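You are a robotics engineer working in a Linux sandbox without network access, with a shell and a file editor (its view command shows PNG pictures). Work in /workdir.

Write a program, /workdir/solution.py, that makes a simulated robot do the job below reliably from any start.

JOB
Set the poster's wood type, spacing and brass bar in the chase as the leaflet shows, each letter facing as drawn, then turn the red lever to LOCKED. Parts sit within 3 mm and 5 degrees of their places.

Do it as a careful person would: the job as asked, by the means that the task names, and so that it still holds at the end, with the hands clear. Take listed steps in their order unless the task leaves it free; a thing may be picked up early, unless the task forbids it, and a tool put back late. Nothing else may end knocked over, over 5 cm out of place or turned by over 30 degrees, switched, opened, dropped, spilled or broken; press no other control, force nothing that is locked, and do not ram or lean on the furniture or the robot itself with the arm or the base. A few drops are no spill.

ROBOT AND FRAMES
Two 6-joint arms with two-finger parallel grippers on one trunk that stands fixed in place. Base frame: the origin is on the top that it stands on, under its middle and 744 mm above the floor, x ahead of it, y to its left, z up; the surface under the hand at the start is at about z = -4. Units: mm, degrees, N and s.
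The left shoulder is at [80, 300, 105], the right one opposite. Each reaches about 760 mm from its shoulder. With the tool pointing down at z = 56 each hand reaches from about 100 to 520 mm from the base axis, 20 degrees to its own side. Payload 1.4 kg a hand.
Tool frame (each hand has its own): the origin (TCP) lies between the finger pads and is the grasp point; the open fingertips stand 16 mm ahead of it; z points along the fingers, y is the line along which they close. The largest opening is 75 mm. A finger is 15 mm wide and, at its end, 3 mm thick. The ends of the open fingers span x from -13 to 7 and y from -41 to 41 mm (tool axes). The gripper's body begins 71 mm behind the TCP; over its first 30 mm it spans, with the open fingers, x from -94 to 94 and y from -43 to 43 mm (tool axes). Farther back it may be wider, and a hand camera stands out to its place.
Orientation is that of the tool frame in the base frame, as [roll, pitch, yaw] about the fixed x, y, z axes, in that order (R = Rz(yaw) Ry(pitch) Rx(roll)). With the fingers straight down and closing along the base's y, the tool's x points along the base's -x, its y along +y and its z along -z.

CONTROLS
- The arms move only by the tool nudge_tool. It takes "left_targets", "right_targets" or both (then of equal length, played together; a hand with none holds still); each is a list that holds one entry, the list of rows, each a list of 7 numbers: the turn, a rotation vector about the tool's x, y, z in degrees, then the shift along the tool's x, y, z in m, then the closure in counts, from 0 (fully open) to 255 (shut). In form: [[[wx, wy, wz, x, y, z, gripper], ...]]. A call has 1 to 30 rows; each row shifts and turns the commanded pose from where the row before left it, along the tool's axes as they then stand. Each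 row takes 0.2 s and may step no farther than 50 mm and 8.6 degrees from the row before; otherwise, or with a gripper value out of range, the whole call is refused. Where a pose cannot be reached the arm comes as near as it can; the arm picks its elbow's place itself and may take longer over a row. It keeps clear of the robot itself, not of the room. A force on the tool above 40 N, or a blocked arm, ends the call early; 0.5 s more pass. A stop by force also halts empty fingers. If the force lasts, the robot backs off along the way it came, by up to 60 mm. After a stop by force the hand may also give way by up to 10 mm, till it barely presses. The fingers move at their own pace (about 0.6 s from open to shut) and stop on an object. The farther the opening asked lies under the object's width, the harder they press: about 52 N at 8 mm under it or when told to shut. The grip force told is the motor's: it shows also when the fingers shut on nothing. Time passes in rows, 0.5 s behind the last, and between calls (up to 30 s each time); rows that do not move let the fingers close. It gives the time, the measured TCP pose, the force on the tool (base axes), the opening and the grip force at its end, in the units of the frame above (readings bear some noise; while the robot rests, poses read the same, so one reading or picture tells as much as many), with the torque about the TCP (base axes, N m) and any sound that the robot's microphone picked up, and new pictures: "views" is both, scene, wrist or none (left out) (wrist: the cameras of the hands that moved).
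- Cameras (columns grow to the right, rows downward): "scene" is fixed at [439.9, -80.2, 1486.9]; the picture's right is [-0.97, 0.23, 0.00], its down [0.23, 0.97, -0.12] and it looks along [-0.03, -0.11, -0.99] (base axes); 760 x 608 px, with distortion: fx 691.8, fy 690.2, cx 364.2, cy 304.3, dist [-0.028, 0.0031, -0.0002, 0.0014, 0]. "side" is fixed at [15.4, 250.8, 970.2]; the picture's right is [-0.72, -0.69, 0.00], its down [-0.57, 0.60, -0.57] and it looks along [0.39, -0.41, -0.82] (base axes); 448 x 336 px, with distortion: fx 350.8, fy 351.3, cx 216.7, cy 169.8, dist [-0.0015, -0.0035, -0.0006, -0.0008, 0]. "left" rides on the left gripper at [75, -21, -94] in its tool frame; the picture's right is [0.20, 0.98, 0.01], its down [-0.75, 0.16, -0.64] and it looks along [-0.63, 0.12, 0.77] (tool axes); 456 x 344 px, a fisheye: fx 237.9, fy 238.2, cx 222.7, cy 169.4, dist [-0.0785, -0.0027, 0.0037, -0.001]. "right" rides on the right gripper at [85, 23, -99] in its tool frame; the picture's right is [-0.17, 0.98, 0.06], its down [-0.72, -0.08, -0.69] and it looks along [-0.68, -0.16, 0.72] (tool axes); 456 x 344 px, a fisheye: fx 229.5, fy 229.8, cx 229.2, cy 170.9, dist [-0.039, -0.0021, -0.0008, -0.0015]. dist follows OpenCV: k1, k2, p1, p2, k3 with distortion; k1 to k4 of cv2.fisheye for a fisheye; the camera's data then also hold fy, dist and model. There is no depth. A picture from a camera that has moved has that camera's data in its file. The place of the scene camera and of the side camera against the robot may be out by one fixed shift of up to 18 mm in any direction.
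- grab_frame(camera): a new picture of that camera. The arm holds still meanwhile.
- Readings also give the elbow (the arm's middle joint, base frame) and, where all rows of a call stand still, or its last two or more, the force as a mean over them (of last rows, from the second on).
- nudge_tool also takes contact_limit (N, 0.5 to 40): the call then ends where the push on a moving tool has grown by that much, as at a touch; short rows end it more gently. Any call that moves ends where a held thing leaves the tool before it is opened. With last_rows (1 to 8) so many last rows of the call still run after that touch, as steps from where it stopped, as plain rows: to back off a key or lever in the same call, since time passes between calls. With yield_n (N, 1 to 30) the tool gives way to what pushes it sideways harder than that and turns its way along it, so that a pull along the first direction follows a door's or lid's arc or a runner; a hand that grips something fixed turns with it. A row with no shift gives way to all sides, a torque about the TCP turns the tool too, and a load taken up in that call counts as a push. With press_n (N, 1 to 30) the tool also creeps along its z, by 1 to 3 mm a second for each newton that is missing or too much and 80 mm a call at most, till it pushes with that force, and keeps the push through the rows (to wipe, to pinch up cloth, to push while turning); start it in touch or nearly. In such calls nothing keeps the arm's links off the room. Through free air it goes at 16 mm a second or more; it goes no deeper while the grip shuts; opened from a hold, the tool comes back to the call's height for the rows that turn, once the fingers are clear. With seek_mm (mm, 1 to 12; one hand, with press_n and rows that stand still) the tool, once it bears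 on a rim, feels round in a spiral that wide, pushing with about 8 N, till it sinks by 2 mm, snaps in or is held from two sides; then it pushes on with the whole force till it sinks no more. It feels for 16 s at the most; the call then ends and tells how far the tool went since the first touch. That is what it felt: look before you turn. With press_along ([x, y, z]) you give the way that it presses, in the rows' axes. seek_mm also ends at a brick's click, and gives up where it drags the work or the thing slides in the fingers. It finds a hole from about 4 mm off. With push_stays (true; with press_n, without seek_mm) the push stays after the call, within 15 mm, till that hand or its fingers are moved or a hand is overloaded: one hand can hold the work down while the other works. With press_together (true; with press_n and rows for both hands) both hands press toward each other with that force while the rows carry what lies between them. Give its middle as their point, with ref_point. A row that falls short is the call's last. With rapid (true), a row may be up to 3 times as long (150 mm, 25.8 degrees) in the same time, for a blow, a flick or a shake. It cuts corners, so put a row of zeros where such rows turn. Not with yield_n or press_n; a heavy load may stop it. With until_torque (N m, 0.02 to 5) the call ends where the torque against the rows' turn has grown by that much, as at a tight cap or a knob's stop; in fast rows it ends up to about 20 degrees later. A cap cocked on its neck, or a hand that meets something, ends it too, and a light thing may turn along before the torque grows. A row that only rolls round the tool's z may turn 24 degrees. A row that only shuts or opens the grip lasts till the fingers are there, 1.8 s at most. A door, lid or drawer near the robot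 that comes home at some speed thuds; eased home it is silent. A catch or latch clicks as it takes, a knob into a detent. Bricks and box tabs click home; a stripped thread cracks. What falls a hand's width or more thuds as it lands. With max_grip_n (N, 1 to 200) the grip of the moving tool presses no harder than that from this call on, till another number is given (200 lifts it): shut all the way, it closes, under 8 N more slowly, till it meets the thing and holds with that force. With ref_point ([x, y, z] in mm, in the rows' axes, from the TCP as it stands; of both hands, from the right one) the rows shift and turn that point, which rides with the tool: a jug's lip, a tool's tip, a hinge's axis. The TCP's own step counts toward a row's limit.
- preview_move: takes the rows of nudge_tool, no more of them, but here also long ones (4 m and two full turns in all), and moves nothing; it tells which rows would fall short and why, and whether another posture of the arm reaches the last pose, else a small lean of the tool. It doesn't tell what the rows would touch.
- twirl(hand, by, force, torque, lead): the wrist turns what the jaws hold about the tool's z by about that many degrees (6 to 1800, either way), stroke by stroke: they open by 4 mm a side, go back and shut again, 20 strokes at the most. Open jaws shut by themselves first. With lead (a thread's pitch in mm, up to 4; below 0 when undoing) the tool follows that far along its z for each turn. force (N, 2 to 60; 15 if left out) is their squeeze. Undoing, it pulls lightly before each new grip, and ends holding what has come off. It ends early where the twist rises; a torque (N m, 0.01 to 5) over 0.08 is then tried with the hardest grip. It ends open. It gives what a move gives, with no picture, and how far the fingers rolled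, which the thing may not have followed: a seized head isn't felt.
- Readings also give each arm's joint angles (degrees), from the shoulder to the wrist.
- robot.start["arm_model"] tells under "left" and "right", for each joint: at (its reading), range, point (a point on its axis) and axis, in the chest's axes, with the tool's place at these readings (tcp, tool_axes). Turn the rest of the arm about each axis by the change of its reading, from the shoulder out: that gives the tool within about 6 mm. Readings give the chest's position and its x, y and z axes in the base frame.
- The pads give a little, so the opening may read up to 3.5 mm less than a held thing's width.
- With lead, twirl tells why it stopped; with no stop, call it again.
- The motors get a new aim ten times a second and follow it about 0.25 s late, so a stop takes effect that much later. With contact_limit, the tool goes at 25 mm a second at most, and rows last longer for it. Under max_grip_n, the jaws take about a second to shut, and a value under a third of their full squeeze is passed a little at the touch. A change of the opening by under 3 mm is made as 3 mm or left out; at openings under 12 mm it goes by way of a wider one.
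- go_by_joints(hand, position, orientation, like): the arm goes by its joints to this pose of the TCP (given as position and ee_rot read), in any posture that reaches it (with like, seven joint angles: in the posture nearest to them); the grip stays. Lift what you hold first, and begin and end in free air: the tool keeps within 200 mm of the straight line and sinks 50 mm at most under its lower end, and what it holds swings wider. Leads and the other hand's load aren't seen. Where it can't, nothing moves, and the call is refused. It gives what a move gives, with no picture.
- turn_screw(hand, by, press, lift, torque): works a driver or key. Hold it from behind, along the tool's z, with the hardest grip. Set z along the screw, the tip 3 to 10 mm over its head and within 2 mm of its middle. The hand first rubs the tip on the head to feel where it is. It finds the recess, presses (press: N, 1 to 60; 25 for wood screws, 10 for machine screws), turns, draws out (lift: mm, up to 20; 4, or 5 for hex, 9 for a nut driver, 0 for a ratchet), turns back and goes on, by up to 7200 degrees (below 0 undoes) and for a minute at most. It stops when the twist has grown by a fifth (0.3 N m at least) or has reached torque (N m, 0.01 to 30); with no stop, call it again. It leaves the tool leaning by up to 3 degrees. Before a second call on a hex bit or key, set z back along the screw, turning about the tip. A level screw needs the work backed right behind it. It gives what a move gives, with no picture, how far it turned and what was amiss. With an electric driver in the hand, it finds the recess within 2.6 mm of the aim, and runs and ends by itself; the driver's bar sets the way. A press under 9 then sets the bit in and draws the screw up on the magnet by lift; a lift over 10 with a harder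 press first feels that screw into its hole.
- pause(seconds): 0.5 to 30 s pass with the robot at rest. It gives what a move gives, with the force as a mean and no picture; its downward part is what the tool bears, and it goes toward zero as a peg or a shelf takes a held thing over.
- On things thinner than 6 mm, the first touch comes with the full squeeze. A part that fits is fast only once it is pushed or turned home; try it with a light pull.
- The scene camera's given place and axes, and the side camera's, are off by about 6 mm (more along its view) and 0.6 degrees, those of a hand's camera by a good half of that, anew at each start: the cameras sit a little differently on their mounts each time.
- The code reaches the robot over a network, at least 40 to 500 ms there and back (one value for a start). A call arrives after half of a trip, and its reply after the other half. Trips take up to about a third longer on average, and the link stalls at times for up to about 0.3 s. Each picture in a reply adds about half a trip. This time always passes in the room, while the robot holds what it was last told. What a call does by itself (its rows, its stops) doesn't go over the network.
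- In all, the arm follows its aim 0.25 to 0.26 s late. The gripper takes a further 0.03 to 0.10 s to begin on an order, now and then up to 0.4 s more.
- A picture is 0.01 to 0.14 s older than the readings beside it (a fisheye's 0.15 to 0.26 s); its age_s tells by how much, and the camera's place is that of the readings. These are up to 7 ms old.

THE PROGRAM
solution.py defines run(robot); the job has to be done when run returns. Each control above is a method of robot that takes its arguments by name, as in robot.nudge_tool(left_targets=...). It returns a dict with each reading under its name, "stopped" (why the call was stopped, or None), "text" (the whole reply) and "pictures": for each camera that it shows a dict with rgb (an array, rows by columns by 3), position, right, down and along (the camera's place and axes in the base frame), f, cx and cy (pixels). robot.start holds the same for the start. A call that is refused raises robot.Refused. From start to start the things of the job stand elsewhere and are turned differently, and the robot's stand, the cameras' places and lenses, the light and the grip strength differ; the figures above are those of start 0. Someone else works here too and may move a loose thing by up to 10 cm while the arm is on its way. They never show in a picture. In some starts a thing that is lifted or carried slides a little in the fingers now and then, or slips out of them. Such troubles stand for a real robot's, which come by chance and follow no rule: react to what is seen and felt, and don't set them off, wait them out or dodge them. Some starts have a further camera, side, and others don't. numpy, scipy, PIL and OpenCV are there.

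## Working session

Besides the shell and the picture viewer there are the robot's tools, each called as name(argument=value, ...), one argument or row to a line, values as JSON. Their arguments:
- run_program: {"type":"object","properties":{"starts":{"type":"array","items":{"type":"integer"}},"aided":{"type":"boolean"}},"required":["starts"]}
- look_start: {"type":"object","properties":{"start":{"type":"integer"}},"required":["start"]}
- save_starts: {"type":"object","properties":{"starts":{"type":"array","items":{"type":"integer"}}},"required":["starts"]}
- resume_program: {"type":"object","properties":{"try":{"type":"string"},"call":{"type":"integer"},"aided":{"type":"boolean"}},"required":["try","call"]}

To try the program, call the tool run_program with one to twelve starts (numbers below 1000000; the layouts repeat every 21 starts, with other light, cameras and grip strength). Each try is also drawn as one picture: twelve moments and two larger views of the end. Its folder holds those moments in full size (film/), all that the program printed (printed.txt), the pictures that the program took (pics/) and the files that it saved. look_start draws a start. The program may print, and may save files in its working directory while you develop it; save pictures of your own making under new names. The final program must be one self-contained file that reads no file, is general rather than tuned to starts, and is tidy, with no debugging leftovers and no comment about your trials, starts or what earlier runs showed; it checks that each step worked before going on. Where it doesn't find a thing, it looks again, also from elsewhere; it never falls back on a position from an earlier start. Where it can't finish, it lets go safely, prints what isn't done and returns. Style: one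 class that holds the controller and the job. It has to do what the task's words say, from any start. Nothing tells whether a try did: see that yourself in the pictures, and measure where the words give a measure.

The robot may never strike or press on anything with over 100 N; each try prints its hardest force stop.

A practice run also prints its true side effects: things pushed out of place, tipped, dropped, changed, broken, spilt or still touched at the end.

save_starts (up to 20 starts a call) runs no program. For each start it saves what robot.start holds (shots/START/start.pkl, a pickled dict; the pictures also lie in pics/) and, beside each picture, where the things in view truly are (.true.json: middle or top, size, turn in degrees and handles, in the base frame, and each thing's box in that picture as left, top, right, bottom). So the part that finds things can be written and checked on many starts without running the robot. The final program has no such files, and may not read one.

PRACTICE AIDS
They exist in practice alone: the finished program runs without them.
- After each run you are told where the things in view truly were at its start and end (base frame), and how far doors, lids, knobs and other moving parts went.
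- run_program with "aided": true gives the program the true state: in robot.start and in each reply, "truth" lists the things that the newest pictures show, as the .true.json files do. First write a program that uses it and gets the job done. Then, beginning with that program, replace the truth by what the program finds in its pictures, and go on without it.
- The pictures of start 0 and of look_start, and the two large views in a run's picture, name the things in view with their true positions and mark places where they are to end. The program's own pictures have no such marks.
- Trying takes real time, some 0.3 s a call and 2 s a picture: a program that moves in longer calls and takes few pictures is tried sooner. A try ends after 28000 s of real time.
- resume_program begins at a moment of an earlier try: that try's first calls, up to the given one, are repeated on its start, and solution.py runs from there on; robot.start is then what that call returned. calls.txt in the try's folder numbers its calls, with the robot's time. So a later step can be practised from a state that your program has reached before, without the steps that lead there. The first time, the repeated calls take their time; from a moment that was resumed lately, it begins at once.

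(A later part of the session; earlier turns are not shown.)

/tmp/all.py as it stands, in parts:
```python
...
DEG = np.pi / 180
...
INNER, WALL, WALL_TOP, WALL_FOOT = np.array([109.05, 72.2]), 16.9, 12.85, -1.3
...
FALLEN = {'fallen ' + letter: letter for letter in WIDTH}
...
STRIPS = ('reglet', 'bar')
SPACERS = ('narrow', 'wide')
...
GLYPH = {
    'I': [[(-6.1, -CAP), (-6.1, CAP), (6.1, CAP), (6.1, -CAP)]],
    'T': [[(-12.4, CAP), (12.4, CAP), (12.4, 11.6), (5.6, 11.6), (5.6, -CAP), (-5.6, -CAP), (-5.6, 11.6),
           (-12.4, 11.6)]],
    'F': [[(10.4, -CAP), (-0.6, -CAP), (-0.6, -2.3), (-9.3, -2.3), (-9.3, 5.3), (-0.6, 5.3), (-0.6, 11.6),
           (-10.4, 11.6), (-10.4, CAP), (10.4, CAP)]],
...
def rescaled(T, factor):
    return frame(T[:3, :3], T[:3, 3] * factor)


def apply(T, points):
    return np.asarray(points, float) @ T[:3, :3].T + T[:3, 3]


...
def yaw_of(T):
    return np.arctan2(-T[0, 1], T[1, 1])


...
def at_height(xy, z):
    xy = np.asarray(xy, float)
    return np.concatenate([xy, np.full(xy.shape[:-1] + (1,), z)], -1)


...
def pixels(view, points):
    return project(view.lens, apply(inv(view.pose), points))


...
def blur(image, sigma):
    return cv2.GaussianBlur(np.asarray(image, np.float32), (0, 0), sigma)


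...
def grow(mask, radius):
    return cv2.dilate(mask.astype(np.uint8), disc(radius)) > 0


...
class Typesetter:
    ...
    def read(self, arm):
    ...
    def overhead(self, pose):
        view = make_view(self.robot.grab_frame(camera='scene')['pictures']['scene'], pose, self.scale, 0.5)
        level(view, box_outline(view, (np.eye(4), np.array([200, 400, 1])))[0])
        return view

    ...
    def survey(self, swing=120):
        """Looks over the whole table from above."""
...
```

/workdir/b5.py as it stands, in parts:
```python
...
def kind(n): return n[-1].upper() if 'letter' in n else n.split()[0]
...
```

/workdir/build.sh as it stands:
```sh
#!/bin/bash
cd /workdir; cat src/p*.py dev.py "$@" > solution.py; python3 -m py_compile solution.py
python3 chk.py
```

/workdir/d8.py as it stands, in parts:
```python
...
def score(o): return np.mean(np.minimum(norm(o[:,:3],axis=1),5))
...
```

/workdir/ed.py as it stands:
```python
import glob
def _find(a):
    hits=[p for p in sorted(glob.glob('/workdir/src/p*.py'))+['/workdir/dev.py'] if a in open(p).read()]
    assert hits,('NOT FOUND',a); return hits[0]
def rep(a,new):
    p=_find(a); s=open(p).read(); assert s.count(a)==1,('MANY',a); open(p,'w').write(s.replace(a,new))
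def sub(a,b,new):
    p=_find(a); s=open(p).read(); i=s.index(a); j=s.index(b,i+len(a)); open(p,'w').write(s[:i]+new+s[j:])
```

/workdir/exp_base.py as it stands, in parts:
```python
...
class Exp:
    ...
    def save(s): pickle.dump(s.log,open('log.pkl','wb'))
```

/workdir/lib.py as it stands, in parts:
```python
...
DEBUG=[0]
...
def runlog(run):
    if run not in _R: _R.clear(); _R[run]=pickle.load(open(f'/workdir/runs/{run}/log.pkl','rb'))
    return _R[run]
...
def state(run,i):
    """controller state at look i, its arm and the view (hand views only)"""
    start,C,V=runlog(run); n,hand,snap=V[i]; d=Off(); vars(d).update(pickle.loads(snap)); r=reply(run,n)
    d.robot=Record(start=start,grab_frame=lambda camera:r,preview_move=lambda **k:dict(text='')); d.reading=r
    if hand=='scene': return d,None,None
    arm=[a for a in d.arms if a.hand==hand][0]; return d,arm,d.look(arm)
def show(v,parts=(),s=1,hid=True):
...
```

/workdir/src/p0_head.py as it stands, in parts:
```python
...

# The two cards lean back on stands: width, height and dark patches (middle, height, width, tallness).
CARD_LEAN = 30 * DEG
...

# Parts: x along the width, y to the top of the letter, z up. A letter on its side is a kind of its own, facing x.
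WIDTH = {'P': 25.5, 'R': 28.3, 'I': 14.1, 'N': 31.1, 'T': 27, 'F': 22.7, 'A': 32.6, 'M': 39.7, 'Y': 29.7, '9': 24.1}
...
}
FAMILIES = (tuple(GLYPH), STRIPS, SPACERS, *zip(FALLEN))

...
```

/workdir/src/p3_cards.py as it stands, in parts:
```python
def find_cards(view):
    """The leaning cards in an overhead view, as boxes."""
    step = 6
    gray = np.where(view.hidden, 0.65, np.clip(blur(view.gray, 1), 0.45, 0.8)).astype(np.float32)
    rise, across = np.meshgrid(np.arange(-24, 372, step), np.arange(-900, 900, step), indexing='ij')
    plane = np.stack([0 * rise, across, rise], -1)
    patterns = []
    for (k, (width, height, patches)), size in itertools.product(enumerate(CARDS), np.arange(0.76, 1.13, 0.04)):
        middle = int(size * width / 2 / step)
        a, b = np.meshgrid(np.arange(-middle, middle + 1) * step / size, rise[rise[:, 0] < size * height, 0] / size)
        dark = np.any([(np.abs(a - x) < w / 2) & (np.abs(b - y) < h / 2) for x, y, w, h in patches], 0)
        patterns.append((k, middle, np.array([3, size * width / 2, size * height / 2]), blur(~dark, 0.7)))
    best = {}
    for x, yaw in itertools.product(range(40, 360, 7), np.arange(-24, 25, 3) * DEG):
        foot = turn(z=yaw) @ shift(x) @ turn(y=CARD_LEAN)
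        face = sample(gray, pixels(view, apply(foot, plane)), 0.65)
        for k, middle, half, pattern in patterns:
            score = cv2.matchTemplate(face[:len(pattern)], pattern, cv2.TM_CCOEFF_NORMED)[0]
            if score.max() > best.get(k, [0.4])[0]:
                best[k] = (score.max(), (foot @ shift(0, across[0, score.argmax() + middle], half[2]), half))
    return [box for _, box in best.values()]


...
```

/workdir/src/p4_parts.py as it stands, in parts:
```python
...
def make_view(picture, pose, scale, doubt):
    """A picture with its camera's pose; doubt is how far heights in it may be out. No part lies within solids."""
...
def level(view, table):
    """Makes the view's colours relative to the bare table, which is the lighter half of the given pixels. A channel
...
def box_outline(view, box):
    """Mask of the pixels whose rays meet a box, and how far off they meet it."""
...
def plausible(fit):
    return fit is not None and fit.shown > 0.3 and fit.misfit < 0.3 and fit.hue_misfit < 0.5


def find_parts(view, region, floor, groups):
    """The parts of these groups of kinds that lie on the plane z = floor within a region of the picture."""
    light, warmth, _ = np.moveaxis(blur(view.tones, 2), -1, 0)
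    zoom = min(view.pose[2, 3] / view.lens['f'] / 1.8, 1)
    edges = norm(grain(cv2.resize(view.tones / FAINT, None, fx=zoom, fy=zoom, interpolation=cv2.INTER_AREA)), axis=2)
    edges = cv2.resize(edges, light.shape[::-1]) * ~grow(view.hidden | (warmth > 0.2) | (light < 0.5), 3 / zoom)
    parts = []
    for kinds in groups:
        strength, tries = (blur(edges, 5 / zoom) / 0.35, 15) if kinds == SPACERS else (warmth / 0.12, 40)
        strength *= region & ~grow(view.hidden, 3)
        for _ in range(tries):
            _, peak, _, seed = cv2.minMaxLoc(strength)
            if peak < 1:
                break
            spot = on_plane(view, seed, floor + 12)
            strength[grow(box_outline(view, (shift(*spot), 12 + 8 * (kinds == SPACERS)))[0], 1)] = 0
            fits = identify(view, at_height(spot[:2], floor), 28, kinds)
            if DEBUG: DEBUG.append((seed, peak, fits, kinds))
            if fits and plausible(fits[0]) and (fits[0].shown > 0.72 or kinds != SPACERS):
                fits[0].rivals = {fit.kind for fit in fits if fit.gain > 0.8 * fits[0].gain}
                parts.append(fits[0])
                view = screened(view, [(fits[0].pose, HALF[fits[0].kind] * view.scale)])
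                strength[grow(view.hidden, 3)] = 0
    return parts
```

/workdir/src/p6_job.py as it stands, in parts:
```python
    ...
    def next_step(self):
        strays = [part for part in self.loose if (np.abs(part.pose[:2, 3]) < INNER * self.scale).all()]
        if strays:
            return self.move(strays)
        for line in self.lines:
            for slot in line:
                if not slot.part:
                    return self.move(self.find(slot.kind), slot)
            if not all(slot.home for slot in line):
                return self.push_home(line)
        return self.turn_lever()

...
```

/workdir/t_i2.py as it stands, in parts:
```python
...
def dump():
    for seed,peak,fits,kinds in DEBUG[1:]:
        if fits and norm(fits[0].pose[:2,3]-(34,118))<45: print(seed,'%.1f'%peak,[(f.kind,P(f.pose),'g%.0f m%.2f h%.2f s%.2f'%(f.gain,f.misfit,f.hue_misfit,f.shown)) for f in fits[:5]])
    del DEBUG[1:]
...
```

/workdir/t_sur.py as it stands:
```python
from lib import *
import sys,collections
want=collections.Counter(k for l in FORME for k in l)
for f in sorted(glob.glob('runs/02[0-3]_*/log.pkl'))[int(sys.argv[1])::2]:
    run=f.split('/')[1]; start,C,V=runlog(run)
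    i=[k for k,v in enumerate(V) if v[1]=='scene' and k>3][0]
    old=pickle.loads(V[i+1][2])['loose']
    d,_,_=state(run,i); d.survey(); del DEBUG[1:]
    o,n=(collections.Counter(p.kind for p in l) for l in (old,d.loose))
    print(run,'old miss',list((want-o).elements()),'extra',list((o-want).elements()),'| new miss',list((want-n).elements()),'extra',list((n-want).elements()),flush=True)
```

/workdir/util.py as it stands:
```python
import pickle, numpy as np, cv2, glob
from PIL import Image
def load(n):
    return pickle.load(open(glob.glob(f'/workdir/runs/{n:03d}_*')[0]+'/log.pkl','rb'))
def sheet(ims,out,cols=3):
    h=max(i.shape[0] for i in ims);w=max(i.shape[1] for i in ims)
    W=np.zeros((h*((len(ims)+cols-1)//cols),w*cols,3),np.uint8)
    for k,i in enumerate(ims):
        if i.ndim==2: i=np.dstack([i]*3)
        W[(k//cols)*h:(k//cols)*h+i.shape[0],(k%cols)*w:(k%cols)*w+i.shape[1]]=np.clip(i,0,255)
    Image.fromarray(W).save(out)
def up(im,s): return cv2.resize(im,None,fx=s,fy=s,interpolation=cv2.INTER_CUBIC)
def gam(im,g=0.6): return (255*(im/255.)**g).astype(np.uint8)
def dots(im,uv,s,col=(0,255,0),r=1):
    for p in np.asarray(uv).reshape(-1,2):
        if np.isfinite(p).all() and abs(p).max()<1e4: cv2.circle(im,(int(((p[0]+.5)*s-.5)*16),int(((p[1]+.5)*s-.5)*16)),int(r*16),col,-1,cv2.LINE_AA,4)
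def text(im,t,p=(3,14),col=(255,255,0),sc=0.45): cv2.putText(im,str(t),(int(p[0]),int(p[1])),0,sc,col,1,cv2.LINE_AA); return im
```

```bash
cd /workdir && export OMP_NUM_THREADS=1; python3 - <<'E'
from ed import *
rep("SPACERS, *zip(FALLEN))","SPACERS, tuple(FALLEN))")
rep("        strays = [part for part in self.loose if (np.abs(part.pose[:2, 3]) < INNER * self.scale).all()]\n","""        strays = [part for part in self.loose
                  if part.kind in FALLEN or (np.abs(part.pose[:2, 3]) < INNER * self.scale).all()]
""")
E
sed -i "s/runs\/02\[0-3\]_/runs\/02[1-49]_/" t_sur.py; (python3 t_sur.py 0 > /tmp/a0 2>&1 &  python3 t_sur.py 1 > /tmp/a1 2>&1; wait); sort /tmp/a0 /tmp/a1 | grep -v "old miss \[\] extra \[\] | new miss \[\] extra \[\]"; cat /tmp/a0 /tmp/a1 | wc -l
```

```text
Still running in the background as job /tmp/bash_jobs.1000/873b695e047e (pid 12259).
```

```bash
cat /tmp/bash_jobs.1000/873b695e047e/stdout /tmp/bash_jobs.1000/873b695e047e/stderr
```

```text
021_start28 old miss ['9'] extra [] | new miss ['9'] extra []
022_start11 old miss [] extra ['bar'] | new miss [] extra []
022_start12 old miss ['9'] extra [] | new miss ['9'] extra []
022_start13 old miss [] extra ['narrow'] | new miss [] extra ['narrow']
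022_start16 old miss ['I', 'I', 'N', 'narrow', 'reglet', 'F', 'Y'] extra [] | new miss ['I'] extra []
022_start18 old miss [] extra ['reglet'] | new miss [] extra []
023_start110 old miss ['R'] extra ['N'] | new miss ['R'] extra ['N']
023_start111 old miss [] extra [] | new miss ['R'] extra []
023_start16 old miss ['I'] extra [] | new miss ['I'] extra []
024_start113 old miss ['R', 'R', 'N', 'narrow', 'wide'] extra ['A', 'A', 'A'] | new miss ['R'] extra ['N']
024_start115 old miss ['R', 'I'] extra ['9'] | new miss ['R', 'I'] extra ['9']
024_start116 old miss ['narrow'] extra [] | new miss ['narrow'] extra []
024_start117 old miss ['9'] extra [] | new miss ['9'] extra []
024_start118 old miss [] extra ['reglet', 'reglet', 'reglet', 'M', 'wide'] | new miss [] extra ['reglet', 'reglet', 'reglet', 'wide']
024_start119 old miss ['I'] extra [] | new miss ['I'] extra []
024_start120 old miss ['R', 'I', 'I', 'N'] extra ['bar', 'reglet', 'narrow', 'narrow', 'narrow'] | new miss ['R', 'I', 'I', 'N'] extra ['bar', 'reglet', 'narrow', 'narrow', 'narrow', 'fallen I', 'fallen N', 'fallen N', 'fallen N', 'fallen N', 'fallen N', 'fallen N', 'fallen R']
024_start122 old miss ['I'] extra ['reglet', 'narrow', 'narrow'] | new miss ['I'] extra ['reglet', 'narrow', 'narrow', 'fallen I', 'fallen I', 'fallen I', 'fallen I', 'fallen I', 'fallen I', 'fallen I']
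024_start125 old miss ['wide'] extra [] | new miss ['wide'] extra []
029_start52 old miss ['bar'] extra [] | new miss ['bar'] extra []
40
```

```bash
cd /workdir && export OMP_NUM_THREADS=1; cat > t_q.py <<'E'
from lib import *
from PIL import Image
import sys
ims=[]
for run in sys.argv[2:]:
    start,C,V=runlog(run); i=[k for k,v in enumerate(V) if v[1]=='scene' and k>3][0]
    d,_,_=state(run,i); d.survey(); v=d.overhead(rescaled(d.scene,d.scale))
    print(run,[('%s %.2f %.2f %.2f'%(fits[0].kind[-1],fits[0].misfit,fits[0].hue_misfit,fits[0].shown)) for seed,peak,fits,kinds in DEBUG[1:] if fits and (plausible(fits[0]) and fits[0].kind in FALLEN or run[-3:]=='111' and fits[0].kind in GLYPH and not plausible(fits[0]))]); del DEBUG[1:]
    im=show(v,d.loose,1,False); cv2.polylines(im,[pixels(v,at_height(d.table,0)).astype(np.int32)],True,(0,255,0)); ims.append(im)
Image.fromarray(np.hstack(ims)).save(sys.argv[1])
E
python3 t_q.py v/a.png 024_start120 024_start122 & python3 t_q.py v/b.png 023_start111 024_start118; wait
```

```text
023_start111 []
024_start118 []
024_start120 ['I 0.22 0.20 0.48', 'N 0.24 0.19 0.57', 'N 0.20 0.19 1.00', 'N 0.20 0.19 0.99', 'N 0.22 0.20 0.97', 'N 0.16 0.17 1.00', 'N 0.23 0.22 1.00', 'R 0.23 0.22 0.51', 'N 0.20 0.20 1.00', 'N 0.14 0.17 0.62', 'N 0.21 0.20 1.00', 'N 0.25 0.24 1.00', 'N 0.23 0.23 0.78', 'N 0.14 0.14 0.91', 'N 0.16 0.17 0.99', 'R 0.08 0.11 0.42', 'N 0.05 0.07 0.34', 'N 0.20 0.21 0.91', 'N 0.08 0.10 0.90', 'N 0.07 0.11 0.50']
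024_start122 ['I 0.23 0.21 0.64', 'I 0.23 0.14 0.93', 'I 0.26 0.13 0.92', 'I 0.28 0.23 0.45', 'I 0.26 0.37 1.00', 'I 0.27 0.24 1.00', 'I 0.25 0.25 1.00', 'I 0.23 0.34 1.00', 'I 0.28 0.27 1.00', 'I 0.24 0.21 0.88', 'I 0.27 0.37 1.00']
```

View /workdir/v/a.png

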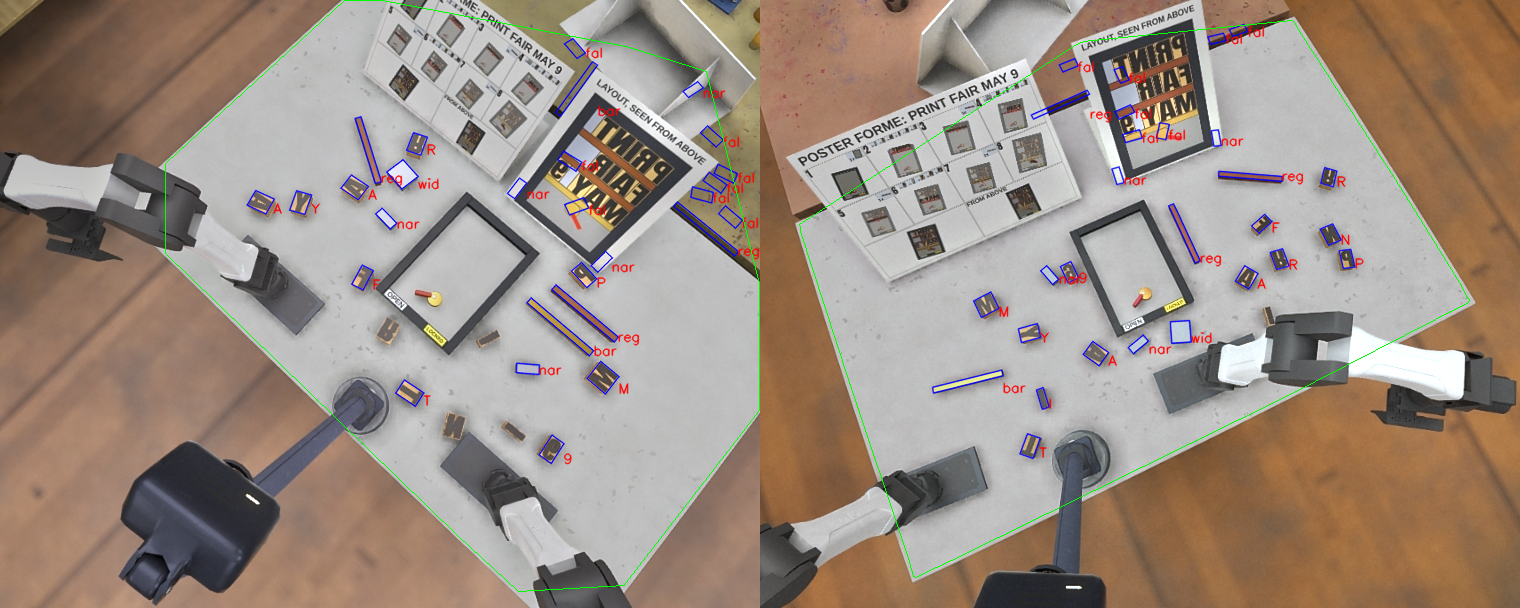

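View /workdir/v/b.png

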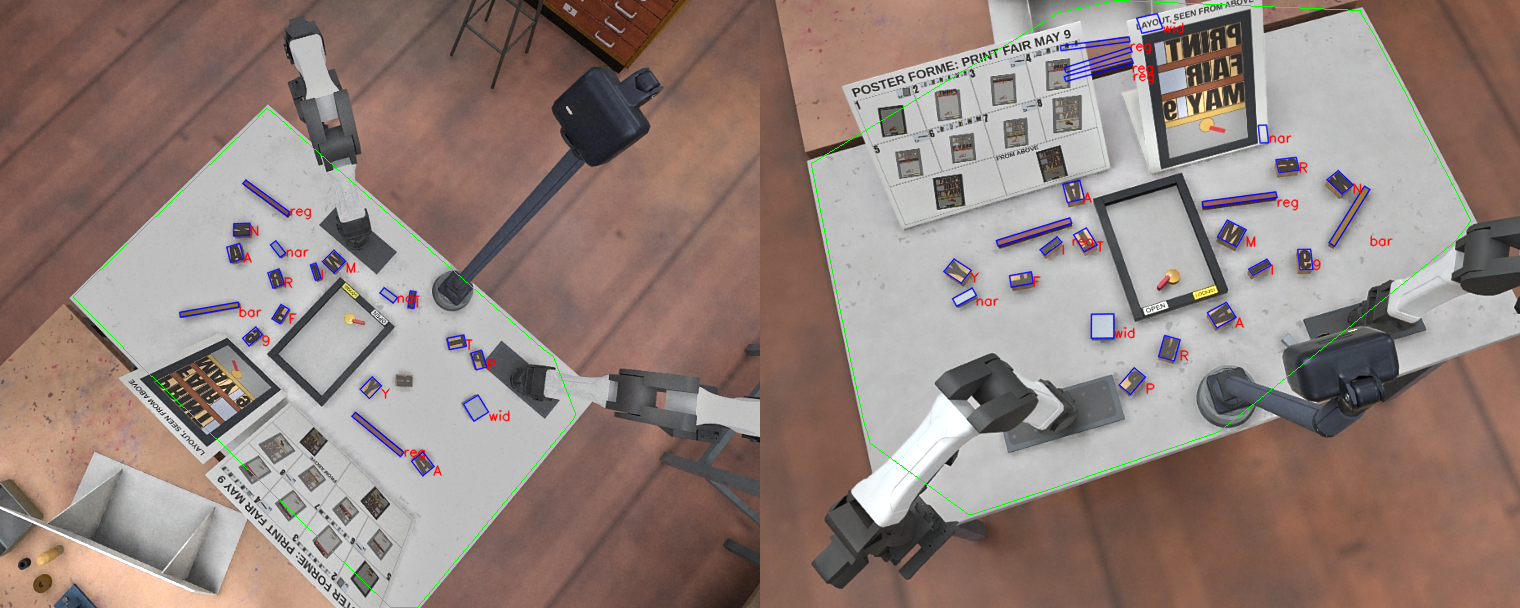

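```bash
cd /workdir && export OMP_NUM_THREADS=1; cat > t_cd.py <<'E'
from lib import *
S={}
for f in sorted(glob.glob('runs/02[0-489]_*/log.pkl'),key=lambda f:int(f.split('start')[1][:-8])%21):
    run=f.split('/')[1]; start,C,V=runlog(run)
    i=[k for k,v in enumerate(V) if v[1]=='scene' and k>3][0]
    st=pickle.loads(V[i+1][2]); s=st['scale']
    d,_,_=state(run,i); S[run]=(d.reading['pictures']['scene'],rescaled(d.scene,d.scale),d.scale)
    print(int(run.split('start')[1])%21,run[:3],run[9:],'%.2f'%s,*['| %4.0f %4.0f y%3.0f s%.2f'%(*apply(p,(0,0,-h[2]))[:2],yaw_of(p)/DEG,h[1]*2/(430 if h[1]>h[2] else 254)) for p,h in sorted(st['cards'],key=lambda c:-c[1][1])])
pickle.dump(S,open('scenes.pkl','wb'))
E
python3 t_cd.py
```

```text
0 023 105 1.13 |  194  252 y -0 s1.00 |  187 -108 y -0 s1.00
0 020 21 1.14 |  194  252 y -0 s1.00 |  187 -108 y -0 s1.00
1 023 106 1.04 |  194  252 y -0 s1.00 |  187 -148 y -3 s1.00
2 020 23 1.02 |  201  252 y -0 s0.92 |  201 -108 y -0 s0.92
2 023 107 1.02 |  201  252 y -0 s0.92 |  201 -108 y -0 s0.92
3 023 108 1.12 |  164  303 y  3 s1.04 |  177 -175 y -6 s0.96
3 021 24 1.12 |  164  303 y  3 s1.04 |  177 -175 y -6 s0.96
3 020 24 1.12 |  164  303 y  3 s1.04 |  177 -175 y -6 s0.96
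4 023 109 0.98 |  180  288 y -0 s1.00 |  178 -106 y  9 s0.96
4 021 25 0.98 |  180  288 y -0 s1.00 |  178 -106 y  9 s0.96
4 020 25 0.98 |  180  288 y -0 s1.00 |  178 -106 y  9 s0.96
5 023 110 1.03 |  134  329 y -3 s0.92 |  176  -84 y  6 s0.92
5 029 215 1.03 |  132  336 y -6 s0.92 |  170  -81 y  3 s0.92
6 023 111 1.14 |  187  252 y -0 s1.04 |  180 -114 y -0 s1.00
6 020 27 1.14 |  187  252 y -0 s1.04 |  180 -114 y -0 s1.00
7 023 112 1.08 |  194  274 y  6 s0.92 |  183  -68 y-15 s0.92
7 020 28 1.08 |  201  281 y  6 s0.92 |  183  -68 y-15 s0.92
7 021 28 1.08 |  201  281 y  6 s0.92 |  183  -68 y-15 s0.92
7 028 217 1.08 |  194  280 y  6 s0.92 |  183  -68 y-15 s0.92
8 020 29 0.99 |  192  304 y  3 s0.92 |  194 -108 y -0 s1.00
8 024 113 0.99 |  192  310 y  3 s0.92 |  194 -108 y -0 s1.00
9 024 114 1.08 |  194  288 y -0 s0.92 |  195 -146 y  3 s0.96
9 020 30 1.08 |  194  288 y -0 s0.92 |  195 -146 y  3 s0.96
9 021 30 1.08 |  194  288 y -0 s0.92 |  195 -146 y  3 s0.96
10 028 52 1.07 |  194  252 y -0 s1.00 |  188 -112 y -3 s0.92
10 029 52 1.07 |  194  252 y -0 s1.00 |  188 -112 y -3 s0.92
10 024 115 1.07 |  194  252 y -0 s1.00 |  188 -112 y -3 s0.92
10 020 31 1.07 |  194  258 y -0 s1.00 |  188 -112 y -3 s0.92
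11 024 116 1.08 |  194  252 y -0 s1.00 |  187 -108 y -0 s0.96
11 022 11 1.08 |  194  252 y -0 s1.00 |  194 -108 y -0 s0.96
12 022 12 1.00 |  206  192 y -9 s0.96 |  137 -152 y-12 s0.96
12 024 117 1.00 |  206  192 y -9 s0.96 |  137 -152 y-12 s0.96
13 029 202 1.05 |  194  252 y -0 s1.00 |  151 -158 y -3 s1.00
13 022 13 1.05 |  194  252 y -0 s1.00 |  158 -158 y -3 s1.00
13 024 118 1.05 |  194  252 y -0 s1.00 |  241 -222 y  3 s0.76
14 024 119 1.13 |  194  252 y -0 s1.00 |  194 -108 y -0 s0.96
14 022 14 1.12 |  194  252 y -0 s1.00 |  194 -114 y -0 s0.96
15 024 120 1.11 |  201  258 y -0 s0.92 |  278 -124 y  3 s0.76
15 022 15 1.11 |  201  264 y -0 s0.92 |  192  -92 y  3 s1.00
16 028 121 1.12 |  187  252 y -0 s1.04 |  159 -132 y -0 s1.04
16 029 121 1.12 |  187  252 y -0 s1.04 |  159 -132 y -0 s1.04
16 024 121 1.12 |  187  252 y -0 s1.04 |  159 -132 y -0 s1.04
16 022 16 1.12 |  187  252 y -0 s1.04 |  159 -129 y -3 s1.04
16 023 16 1.12 |  187  252 y -0 s1.04 |  159 -129 y -3 s1.04
16 023 100 1.12 |  187  252 y -0 s1.04 |  159 -132 y -0 s1.04
17 022 17 0.98 |  187  252 y -0 s1.04 |  180 -180 y -0 s1.00
17 024 122 0.98 |  187  252 y -0 s1.04 |  270 -244 y  3 s0.76
18 022 18 1.02 |  180  264 y -0 s1.04 |  189 -106 y -3 s1.00
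18 028 228 1.02 |  180  264 y -0 s1.04 |  189 -106 y -3 s1.00
19 024 124 0.98 |  179  243 y -3 s1.04 |  174 -123 y -3 s0.96
19 022 19 0.98 |  187  234 y -0 s1.00 |  174 -123 y -3 s0.96
20 024 125 1.13 |  181  256 y  3 s1.00 |  193 -104 y  3 s0.92
20 022 20 1.13 |  181  256 y  3 s1.00 |  193 -104 y  3 s0.96
```

```bash
cd /workdir && export OMP_NUM_THREADS=1; python3 - <<'E'
from ed import *
sub("# The two cards lean back on stands","# Parts: x along",'''# The two cards lean back on stands: width, height and printed patches (middle, height, width, tallness, darkening).
CARD_LEAN = 30 * DEG
CARDS = [(430, 310, [(a, b, 44, 58, 1) for a in (-155, -52, 52, 155) for b in (133, 222)]
          + [(-104, 50, 54, 72, 1), (104, 50, 54, 72, 1), (0, 291, 396, 12, 1)]),
         (254, 317, [(0, 143, 208, 279, 1), (0, 143, 168, 241, -0.3)])]

''')
rep("dark = np.any([(np.abs(a - x) < w / 2) & (np.abs(b - y) < h / 2) for x, y, w, h in patches], 0)","dark = sum(ink * (np.abs(a - x) < w / 2) * (np.abs(b - y) < h / 2) for x, y, w, h, ink in patches)")
rep("blur(~dark, 0.7)","blur(1 - dark, 0.7)")
E
cat > t_cd2.py <<'E'
from lib import *
import lib,inspect as I,sys
src=open('src/p3_cards.py').read().replace("return [box for _, box in best.values()]","return [best[k] for k in sorted(best)]"); exec(src,vars(lib))
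S=pickle.load(open('scenes.pkl','rb'))
for run,(pic,pose,scale) in list(S.items())[int(sys.argv[1])::2]:
    v=make_view(pic,pose,scale,.5); level(v,box_outline(v,(np.eye(4),np.array([200,400,1])))[0])
    print('%02d'%(int(run.split('start')[1])%21),run[9:],*['| %.2f %3.0f %4.0f y%2.0f s%.2f'%(sc,*apply(p,(0,0,-h[2]))[:2],yaw_of(p)/DEG,h[1]*2/(430 if h[1]>h[2] else 254)) for sc,(p,h) in lib.find_cards(v)],flush=True)
E
(python3 t_cd2.py 0 > /tmp/a0 2>&1 &  python3 t_cd2.py 1 > /tmp/a1 2>&1; wait); sort /tmp/a0 /tmp/a1 | awk '{print $1,$2,$4,"|",$(NF-5),$(NF-4),$(NF-3),$(NF-2),$(NF-1),$NF}' | tr -d '|' | paste - - 
```

```text
00 105 0.76   0.81 187 -108 y-0 s1.00	00 21 0.75   0.76 187 -108 y-0 s1.00
01 106 0.81   0.79 194 -148 y-3 s0.96	02 107 0.76   0.79 201 -108 y-0 s0.92
02 23 0.68   0.79 201 -108 y-0 s0.92	03 108 0.72   0.78 177 -175 y-6 s0.96
03 24 0.72   0.80 177 -175 y-6 s0.96	03 24 0.72   0.80 177 -175 y-6 s0.96
04 109 0.79  0.87 178 -106 y 9 s0.96	04 25 0.76  0.87 178 -106 y 9 s0.96
04 25 0.76  0.87 178 -106 y 9 s0.96	05 110 0.72  0.89 176 -84 y 6 s0.92
05 215 0.76  0.85 170 -81 y 3 s0.92	06 111 0.79  0.80 179 -117 y 3 s1.00
06 27 0.76   0.81 180 -114 y-0 s1.00	07 112 0.74   0.85 183 -68 y-15 s0.92
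07 217 0.79   0.86 183 -68 y-15 s0.92	07 28 0.74   0.85 183 -68 y-15 s0.92
07 28 0.75   0.85 183 -68 y-15 s0.92	08 113 0.76   0.84 194 -108 y-0 s1.00
08 29 0.75   0.79 194 -108 y-0 s1.00	09 114 0.77  0.87 195 -146 y 3 s0.96
09 30 0.84  0.87 195 -146 y 3 s0.96	09 30 0.84  0.87 195 -146 y 3 s0.96
10 115 0.76   0.83 188 -112 y-3 s0.92	10 31 0.78   0.87 188 -112 y-3 s0.92
10 52 0.71   0.85 188 -112 y-3 s0.92	10 52 0.71   0.85 188 -112 y-3 s0.92
11 11 0.67   0.84 196 -106 y-3 s0.96	11 116 0.69   0.79 194 -108 y-0 s0.96
12 117 0.82   0.85 143 -156 y-9 s0.92	12 12 0.80   0.83 143 -156 y-9 s0.92
13 118 0.72   0.74 152 -162 y-0 s1.00	13 13 0.67   0.76 152 -162 y-0 s1.00
13 202 0.78   0.85 151 -158 y-3 s1.00	14 119 0.76   0.77 194 -108 y-0 s0.96
14 14 0.77   0.74 194 -114 y-0 s0.96	15 120 0.66   0.73 194 -90 y-0 s1.00
15 15 0.77  0.84 192 -92 y 3 s1.00	16 100 0.67   0.78 159 -126 y-0 s1.00
16 121 0.70   0.78 159 -126 y-0 s1.00	16 121 0.70   0.78 159 -126 y-0 s1.00
16 121 0.70   0.78 159 -126 y-0 s1.00	16 16 0.78   0.80 166 -132 y-0 s1.00
16 16 0.79   0.80 160 -123 y-3 s1.00	17 122 0.68   0.74 180 -180 y-0 s1.00
17 17 0.78   0.83 180 -180 y-0 s1.00	18 18 0.66   0.79 189 -106 y-3 s1.00
18 228 0.78   0.88 189 -106 y-3 s1.00	19 124 0.67   0.83 174 -123 y-3 s0.96
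19 19 0.69   0.88 174 -123 y-3 s0.96	20 125 0.68  0.83 193 -104 y 3 s0.92
20 20 0.77  0.84 193 -104 y 3 s0.92	
```

```bash
cd /workdir && export OMP_NUM_THREADS=1; python3 - <<'E'
from ed import *
rep("np.clip(blur(view.gray, 1), 0.45, 0.8)","np.clip(blur(view.image.min(2), 1), 0.45, 0.8)")
rep("""        strength, tries = (blur(edges, 5 / zoom) / 0.35, 15) if kinds == SPACERS else (warmth / 0.12, 40)
        strength *= region & ~grow(view.hidden, 3)
        for _ in range(tries):""","""        strength = blur(edges, 5 / zoom) / 0.35 if kinds == SPACERS else warmth / (0.05 + 0.07 * light)
        strength *= region & ~grow(view.hidden, 3)
        for _ in range(15 if kinds == SPACERS else 40):""")
rep("            if fits and plausible(fits[0]) and (fits[0].shown > 0.72 or kinds != SPACERS):","            if fits and convincing(fits[0]):")
rep("def find_parts(view,",'''def convincing(fit):
    """Plain blocks are easily mimicked, so it takes more to believe in a new one."""
    if fit.kind in FALLEN and fit.misfit > 0.13:
        return False
    return plausible(fit) and (fit.shown > 0.72 or fit.kind in (*GLYPH, *STRIPS))


def find_parts(view,''')
E
(python3 t_cd2.py 0 > /tmp/a0 2>&1 &  python3 t_cd2.py 1 > /tmp/a1 2>&1; wait); sort /tmp/a0 /tmp/a1 | sed 's/y *-*[0-9]* //g' | tr -d '|' | tr -s ' ' | uniq | paste - - 
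```

```text
00 105 0.72 194 252 s1.00 0.69 187 -108 s1.00	00 21 0.75 194 252 s1.00 0.70 194 -108 s1.00
01 106 0.78 194 252 s1.00 0.78 194 -148 s0.96	02 107 0.74 201 252 s0.92 0.75 201 -108 s0.92
02 23 0.71 201 252 s0.92 0.72 201 -108 s0.92	03 108 0.74 164 303 s1.04 0.73 177 -175 s0.96
03 24 0.72 164 303 s1.04 0.74 177 -175 s0.96	04 109 0.75 180 288 s1.00 0.85 178 -106 s0.96
04 25 0.73 180 288 s1.00 0.85 179 -109 s0.96	05 110 0.69 131 330 s0.96 0.88 176 -84 s0.92
05 215 0.72 132 336 s0.92 0.83 170 -81 s0.92	06 111 0.73 187 252 s1.04 0.73 179 -117 s1.00
06 27 0.75 187 252 s1.04 0.70 180 -114 s1.00	07 112 0.70 194 274 s0.92 0.83 183 -68 s0.92
07 217 0.73 194 280 s0.92 0.81 183 -68 s0.92	07 28 0.73 201 281 s0.92 0.74 183 -68 s0.92
08 113 0.70 192 310 s0.92 0.81 194 -108 s1.00	08 29 0.73 192 304 s0.92 0.70 194 -108 s1.00
09 114 0.75 194 288 s0.92 0.85 195 -146 s0.96	09 30 0.76 194 288 s0.92 0.86 195 -146 s0.96
09 30 0.77 194 288 s0.92 0.86 195 -146 s0.96	10 115 0.75 194 252 s1.00 0.80 188 -112 s0.92
10 31 0.75 194 252 s1.00 0.85 188 -112 s0.92	10 52 0.70 194 252 s1.00 0.84 188 -112 s0.92
10 52 0.71 194 252 s1.00 0.84 188 -112 s0.92	11 11 0.63 194 252 s1.00 0.78 196 -106 s0.96
11 116 0.67 194 252 s1.00 0.70 194 -108 s0.96	12 117 0.77 206 192 s0.96 0.82 143 -156 s0.92
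12 12 0.74 206 192 s0.96 0.80 143 -156 s0.92	13 118 0.71 194 252 s1.00 0.68 152 -162 s1.00
13 13 0.73 194 252 s1.00 0.72 249 -233 s0.76	13 202 0.73 194 252 s1.00 0.79 152 -162 s1.00
14 119 0.72 194 252 s1.00 0.72 194 -108 s0.96	14 14 0.76 194 252 s1.00 0.68 194 -114 s0.96
15 120 0.70 201 258 s0.92 0.70 194 -90 s1.00	15 15 0.71 201 258 s0.92 0.78 192 -92 s1.00
16 100 0.68 187 252 s1.04 0.73 159 -126 s1.00	16 121 0.65 187 252 s1.04 0.70 159 -126 s1.04
16 16 0.73 187 252 s1.04 0.77 166 -132 s1.00	17 122 0.73 187 252 s1.04 0.71 270 -244 s0.76
17 17 0.73 187 252 s1.04 0.73 180 -180 s1.00	18 18 0.71 180 264 s1.04 0.71 189 -106 s1.00
18 228 0.73 180 264 s1.04 0.86 189 -106 s1.00	19 124 0.69 179 243 s1.04 0.73 174 -123 s0.96
19 19 0.64 187 234 s1.00 0.87 174 -123 s0.96	20 125 0.74 181 256 s1.00 0.79 193 -104 s0.92
20 20 0.71 181 256 s1.00 0.82 193 -104 s0.92	
```

```bash
cd /workdir && export OMP_NUM_THREADS=1; python3 - <<'E'
from ed import *
rep("np.clip(blur(view.image.min(2), 1), 0.45, 0.8)","np.clip(blur(view.gray, 1), 0.45, 0.8)")
rep("np.arange(0.76, 1.13, 0.04)","np.arange(0.88, 1.13, 0.04)")
E
cat > t_cd2.py <<'E'
from lib import *
import lib,inspect as I,sys
src=open('src/p3_cards.py').read().replace("            if score.max() >","            ALL.append((k,score.max(),apply(foot,(0,across[0, score.argmax() + middle],0))))\n            if score.max() >"); exec(src,vars(lib))
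S=pickle.load(open('scenes.pkl','rb'))
for run,(pic,pose,scale) in list(S.items())[int(sys.argv[1])::2]:
    v=make_view(pic,pose,scale,.5); level(v,box_outline(v,(np.eye(4),np.array([200,400,1])))[0]); lib.ALL=A=[]; lib.find_cards(v); o=[]
    for k in (0,1):
        b=max((a for a in A if a[0]==k),key=lambda a:a[1]); o+=['%.2f'%(b[1]-max(a[1] for a in A if a[0]==k and norm(a[2]-b[2])>40))]
    print('%02d'%(int(run.split('start')[1])%21),run[9:],*o,'%.0f,%.0f'%tuple(b[2][:2]),flush=True)
E
(python3 t_cd2.py 0 > /tmp/a0 2>&1 &  python3 t_cd2.py 1 > /tmp/a1 2>&1; wait); sort /tmp/a0 /tmp/a1 | uniq | paste - - - -
```

```text
00 105 0.41 0.31 187,-108	00 21 0.40 0.29 187,-108	01 106 0.44 0.36 194,-148	02 107 0.36 0.32 201,-108
02 23 0.35 0.34 201,-108	03 108 0.34 0.26 177,-175	03 24 0.29 0.39 177,-175	04 109 0.45 0.41 178,-106
04 25 0.43 0.35 178,-106	04 25 0.43 0.36 178,-106	05 110 0.28 0.36 176,-84	05 215 0.36 0.39 170,-81
06 111 0.43 0.31 186,-116	06 27 0.43 0.32 180,-114	07 112 0.42 0.32 183,-68	07 217 0.45 0.38 183,-68
07 28 0.44 0.32 183,-68	08 113 0.43 0.35 194,-108	08 29 0.45 0.36 194,-108	09 114 0.46 0.34 195,-146
09 30 0.48 0.39 195,-146	09 30 0.48 0.40 195,-146	10 115 0.41 0.38 188,-112	10 31 0.44 0.31 188,-112
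10 52 0.36 0.38 188,-112	11 11 0.26 0.31 196,-106	11 116 0.25 0.27 194,-108	12 117 0.44 0.30 143,-156
12 12 0.43 0.31 143,-156	13 118 0.43 0.25 152,-162	13 13 0.39 0.25 152,-162	13 202 0.43 0.28 151,-158
14 119 0.31 0.19 194,-108	14 14 0.42 0.28 194,-114	15 120 0.31 0.28 194,-90	15 15 0.42 0.28 192,-92
16 100 0.35 0.31 159,-126	16 121 0.31 0.25 159,-126	16 121 0.32 0.26 159,-126	16 121 0.32 0.27 159,-126
16 16 0.45 0.24 160,-123	16 16 0.46 0.25 160,-123	17 122 0.37 0.23 180,-180	17 17 0.40 0.32 180,-180
18 18 0.35 0.28 189,-106	18 228 0.41 0.32 189,-106	19 124 0.36 0.31 174,-123	19 19 0.21 0.31 174,-123
20 125 0.32 0.33 193,-104	20 20 0.33 0.26 193,-104		
```

```bash
cd /workdir && export OMP_NUM_THREADS=1; sed -i "s/^for f in sorted(glob.glob('runs\/02\[1-49\]_\*\/log.pkl'))\[int(sys.argv\[1\])::2\]:/for f in ['runs\/'+r.replace('_','_start') for r in sys.argv[1:]]:/" t_sur.py; (python3 t_sur.py 024_118 024_120 024_122 023_111 024_115 024_116 022_13 > /tmp/a0 2>&1 & python3 t_sur.py 024_125 029_52 021_28 022_12 024_117 024_119 023_16 > /tmp/a1 2>&1; wait); cat /tmp/a0 /tmp/a1 | sed 's/old.*|//'; ./build.sh; cat sm.py
```

```text
024_start118  new miss ['narrow'] extra []
024_start120  new miss [] extra []
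024_start122  new miss ['I'] extra []
023_start111  new miss [] extra []
024_start115  new miss ['R', 'I'] extra ['9']
024_start116  new miss ['narrow'] extra []
022_start13  new miss [] extra ['narrow']
024_start125  new miss ['wide'] extra []
029_start52  new miss ['bar'] extra []
021_start28  new miss ['9'] extra []
022_start12  new miss ['9'] extra []
024_start117  new miss ['9'] extra []
024_start119  new miss ['I'] extra []
023_start16  new miss ['I'] extra []
find_parts undefined {'DEBUG'}
turn_lever undefined {'say'}
work undefined {'say'}
import sys,glob,re
for r in sorted(glob.glob('/workdir/runs/'+sys.argv[1]+'*')):
    if len(sys.argv)>2 and r.split('start')[1] not in sys.argv[2:]: continue
    try: L=open(r+'/log.txt').read().split('\n')
    except: continue
    print('==',r[14:],L[-2],'| picks',sum(' LOAD' in l for l in L))
    last=''; prev=None; n=0
    for l in L:
        l=re.sub(r' +',' ',l)
        if 'PLAN' in l: last=re.sub(r'array\(.*?\), ','',l.split('PLAN')[1]).replace("'",'').split(' t ')[0][:80]
        if 'SHOVE' in l or 'DRAG' in l and 'None' not in l: print('  ',l[:130])
        if 'TROUBLE' in l or 'Error' in l:
            k=l.split(' ',1)[1]
            n=n+1 if k==prev else 0; prev=k
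            if n<2: print('  ',l[:150].replace('TROUBLE','!'),'<',last)
```

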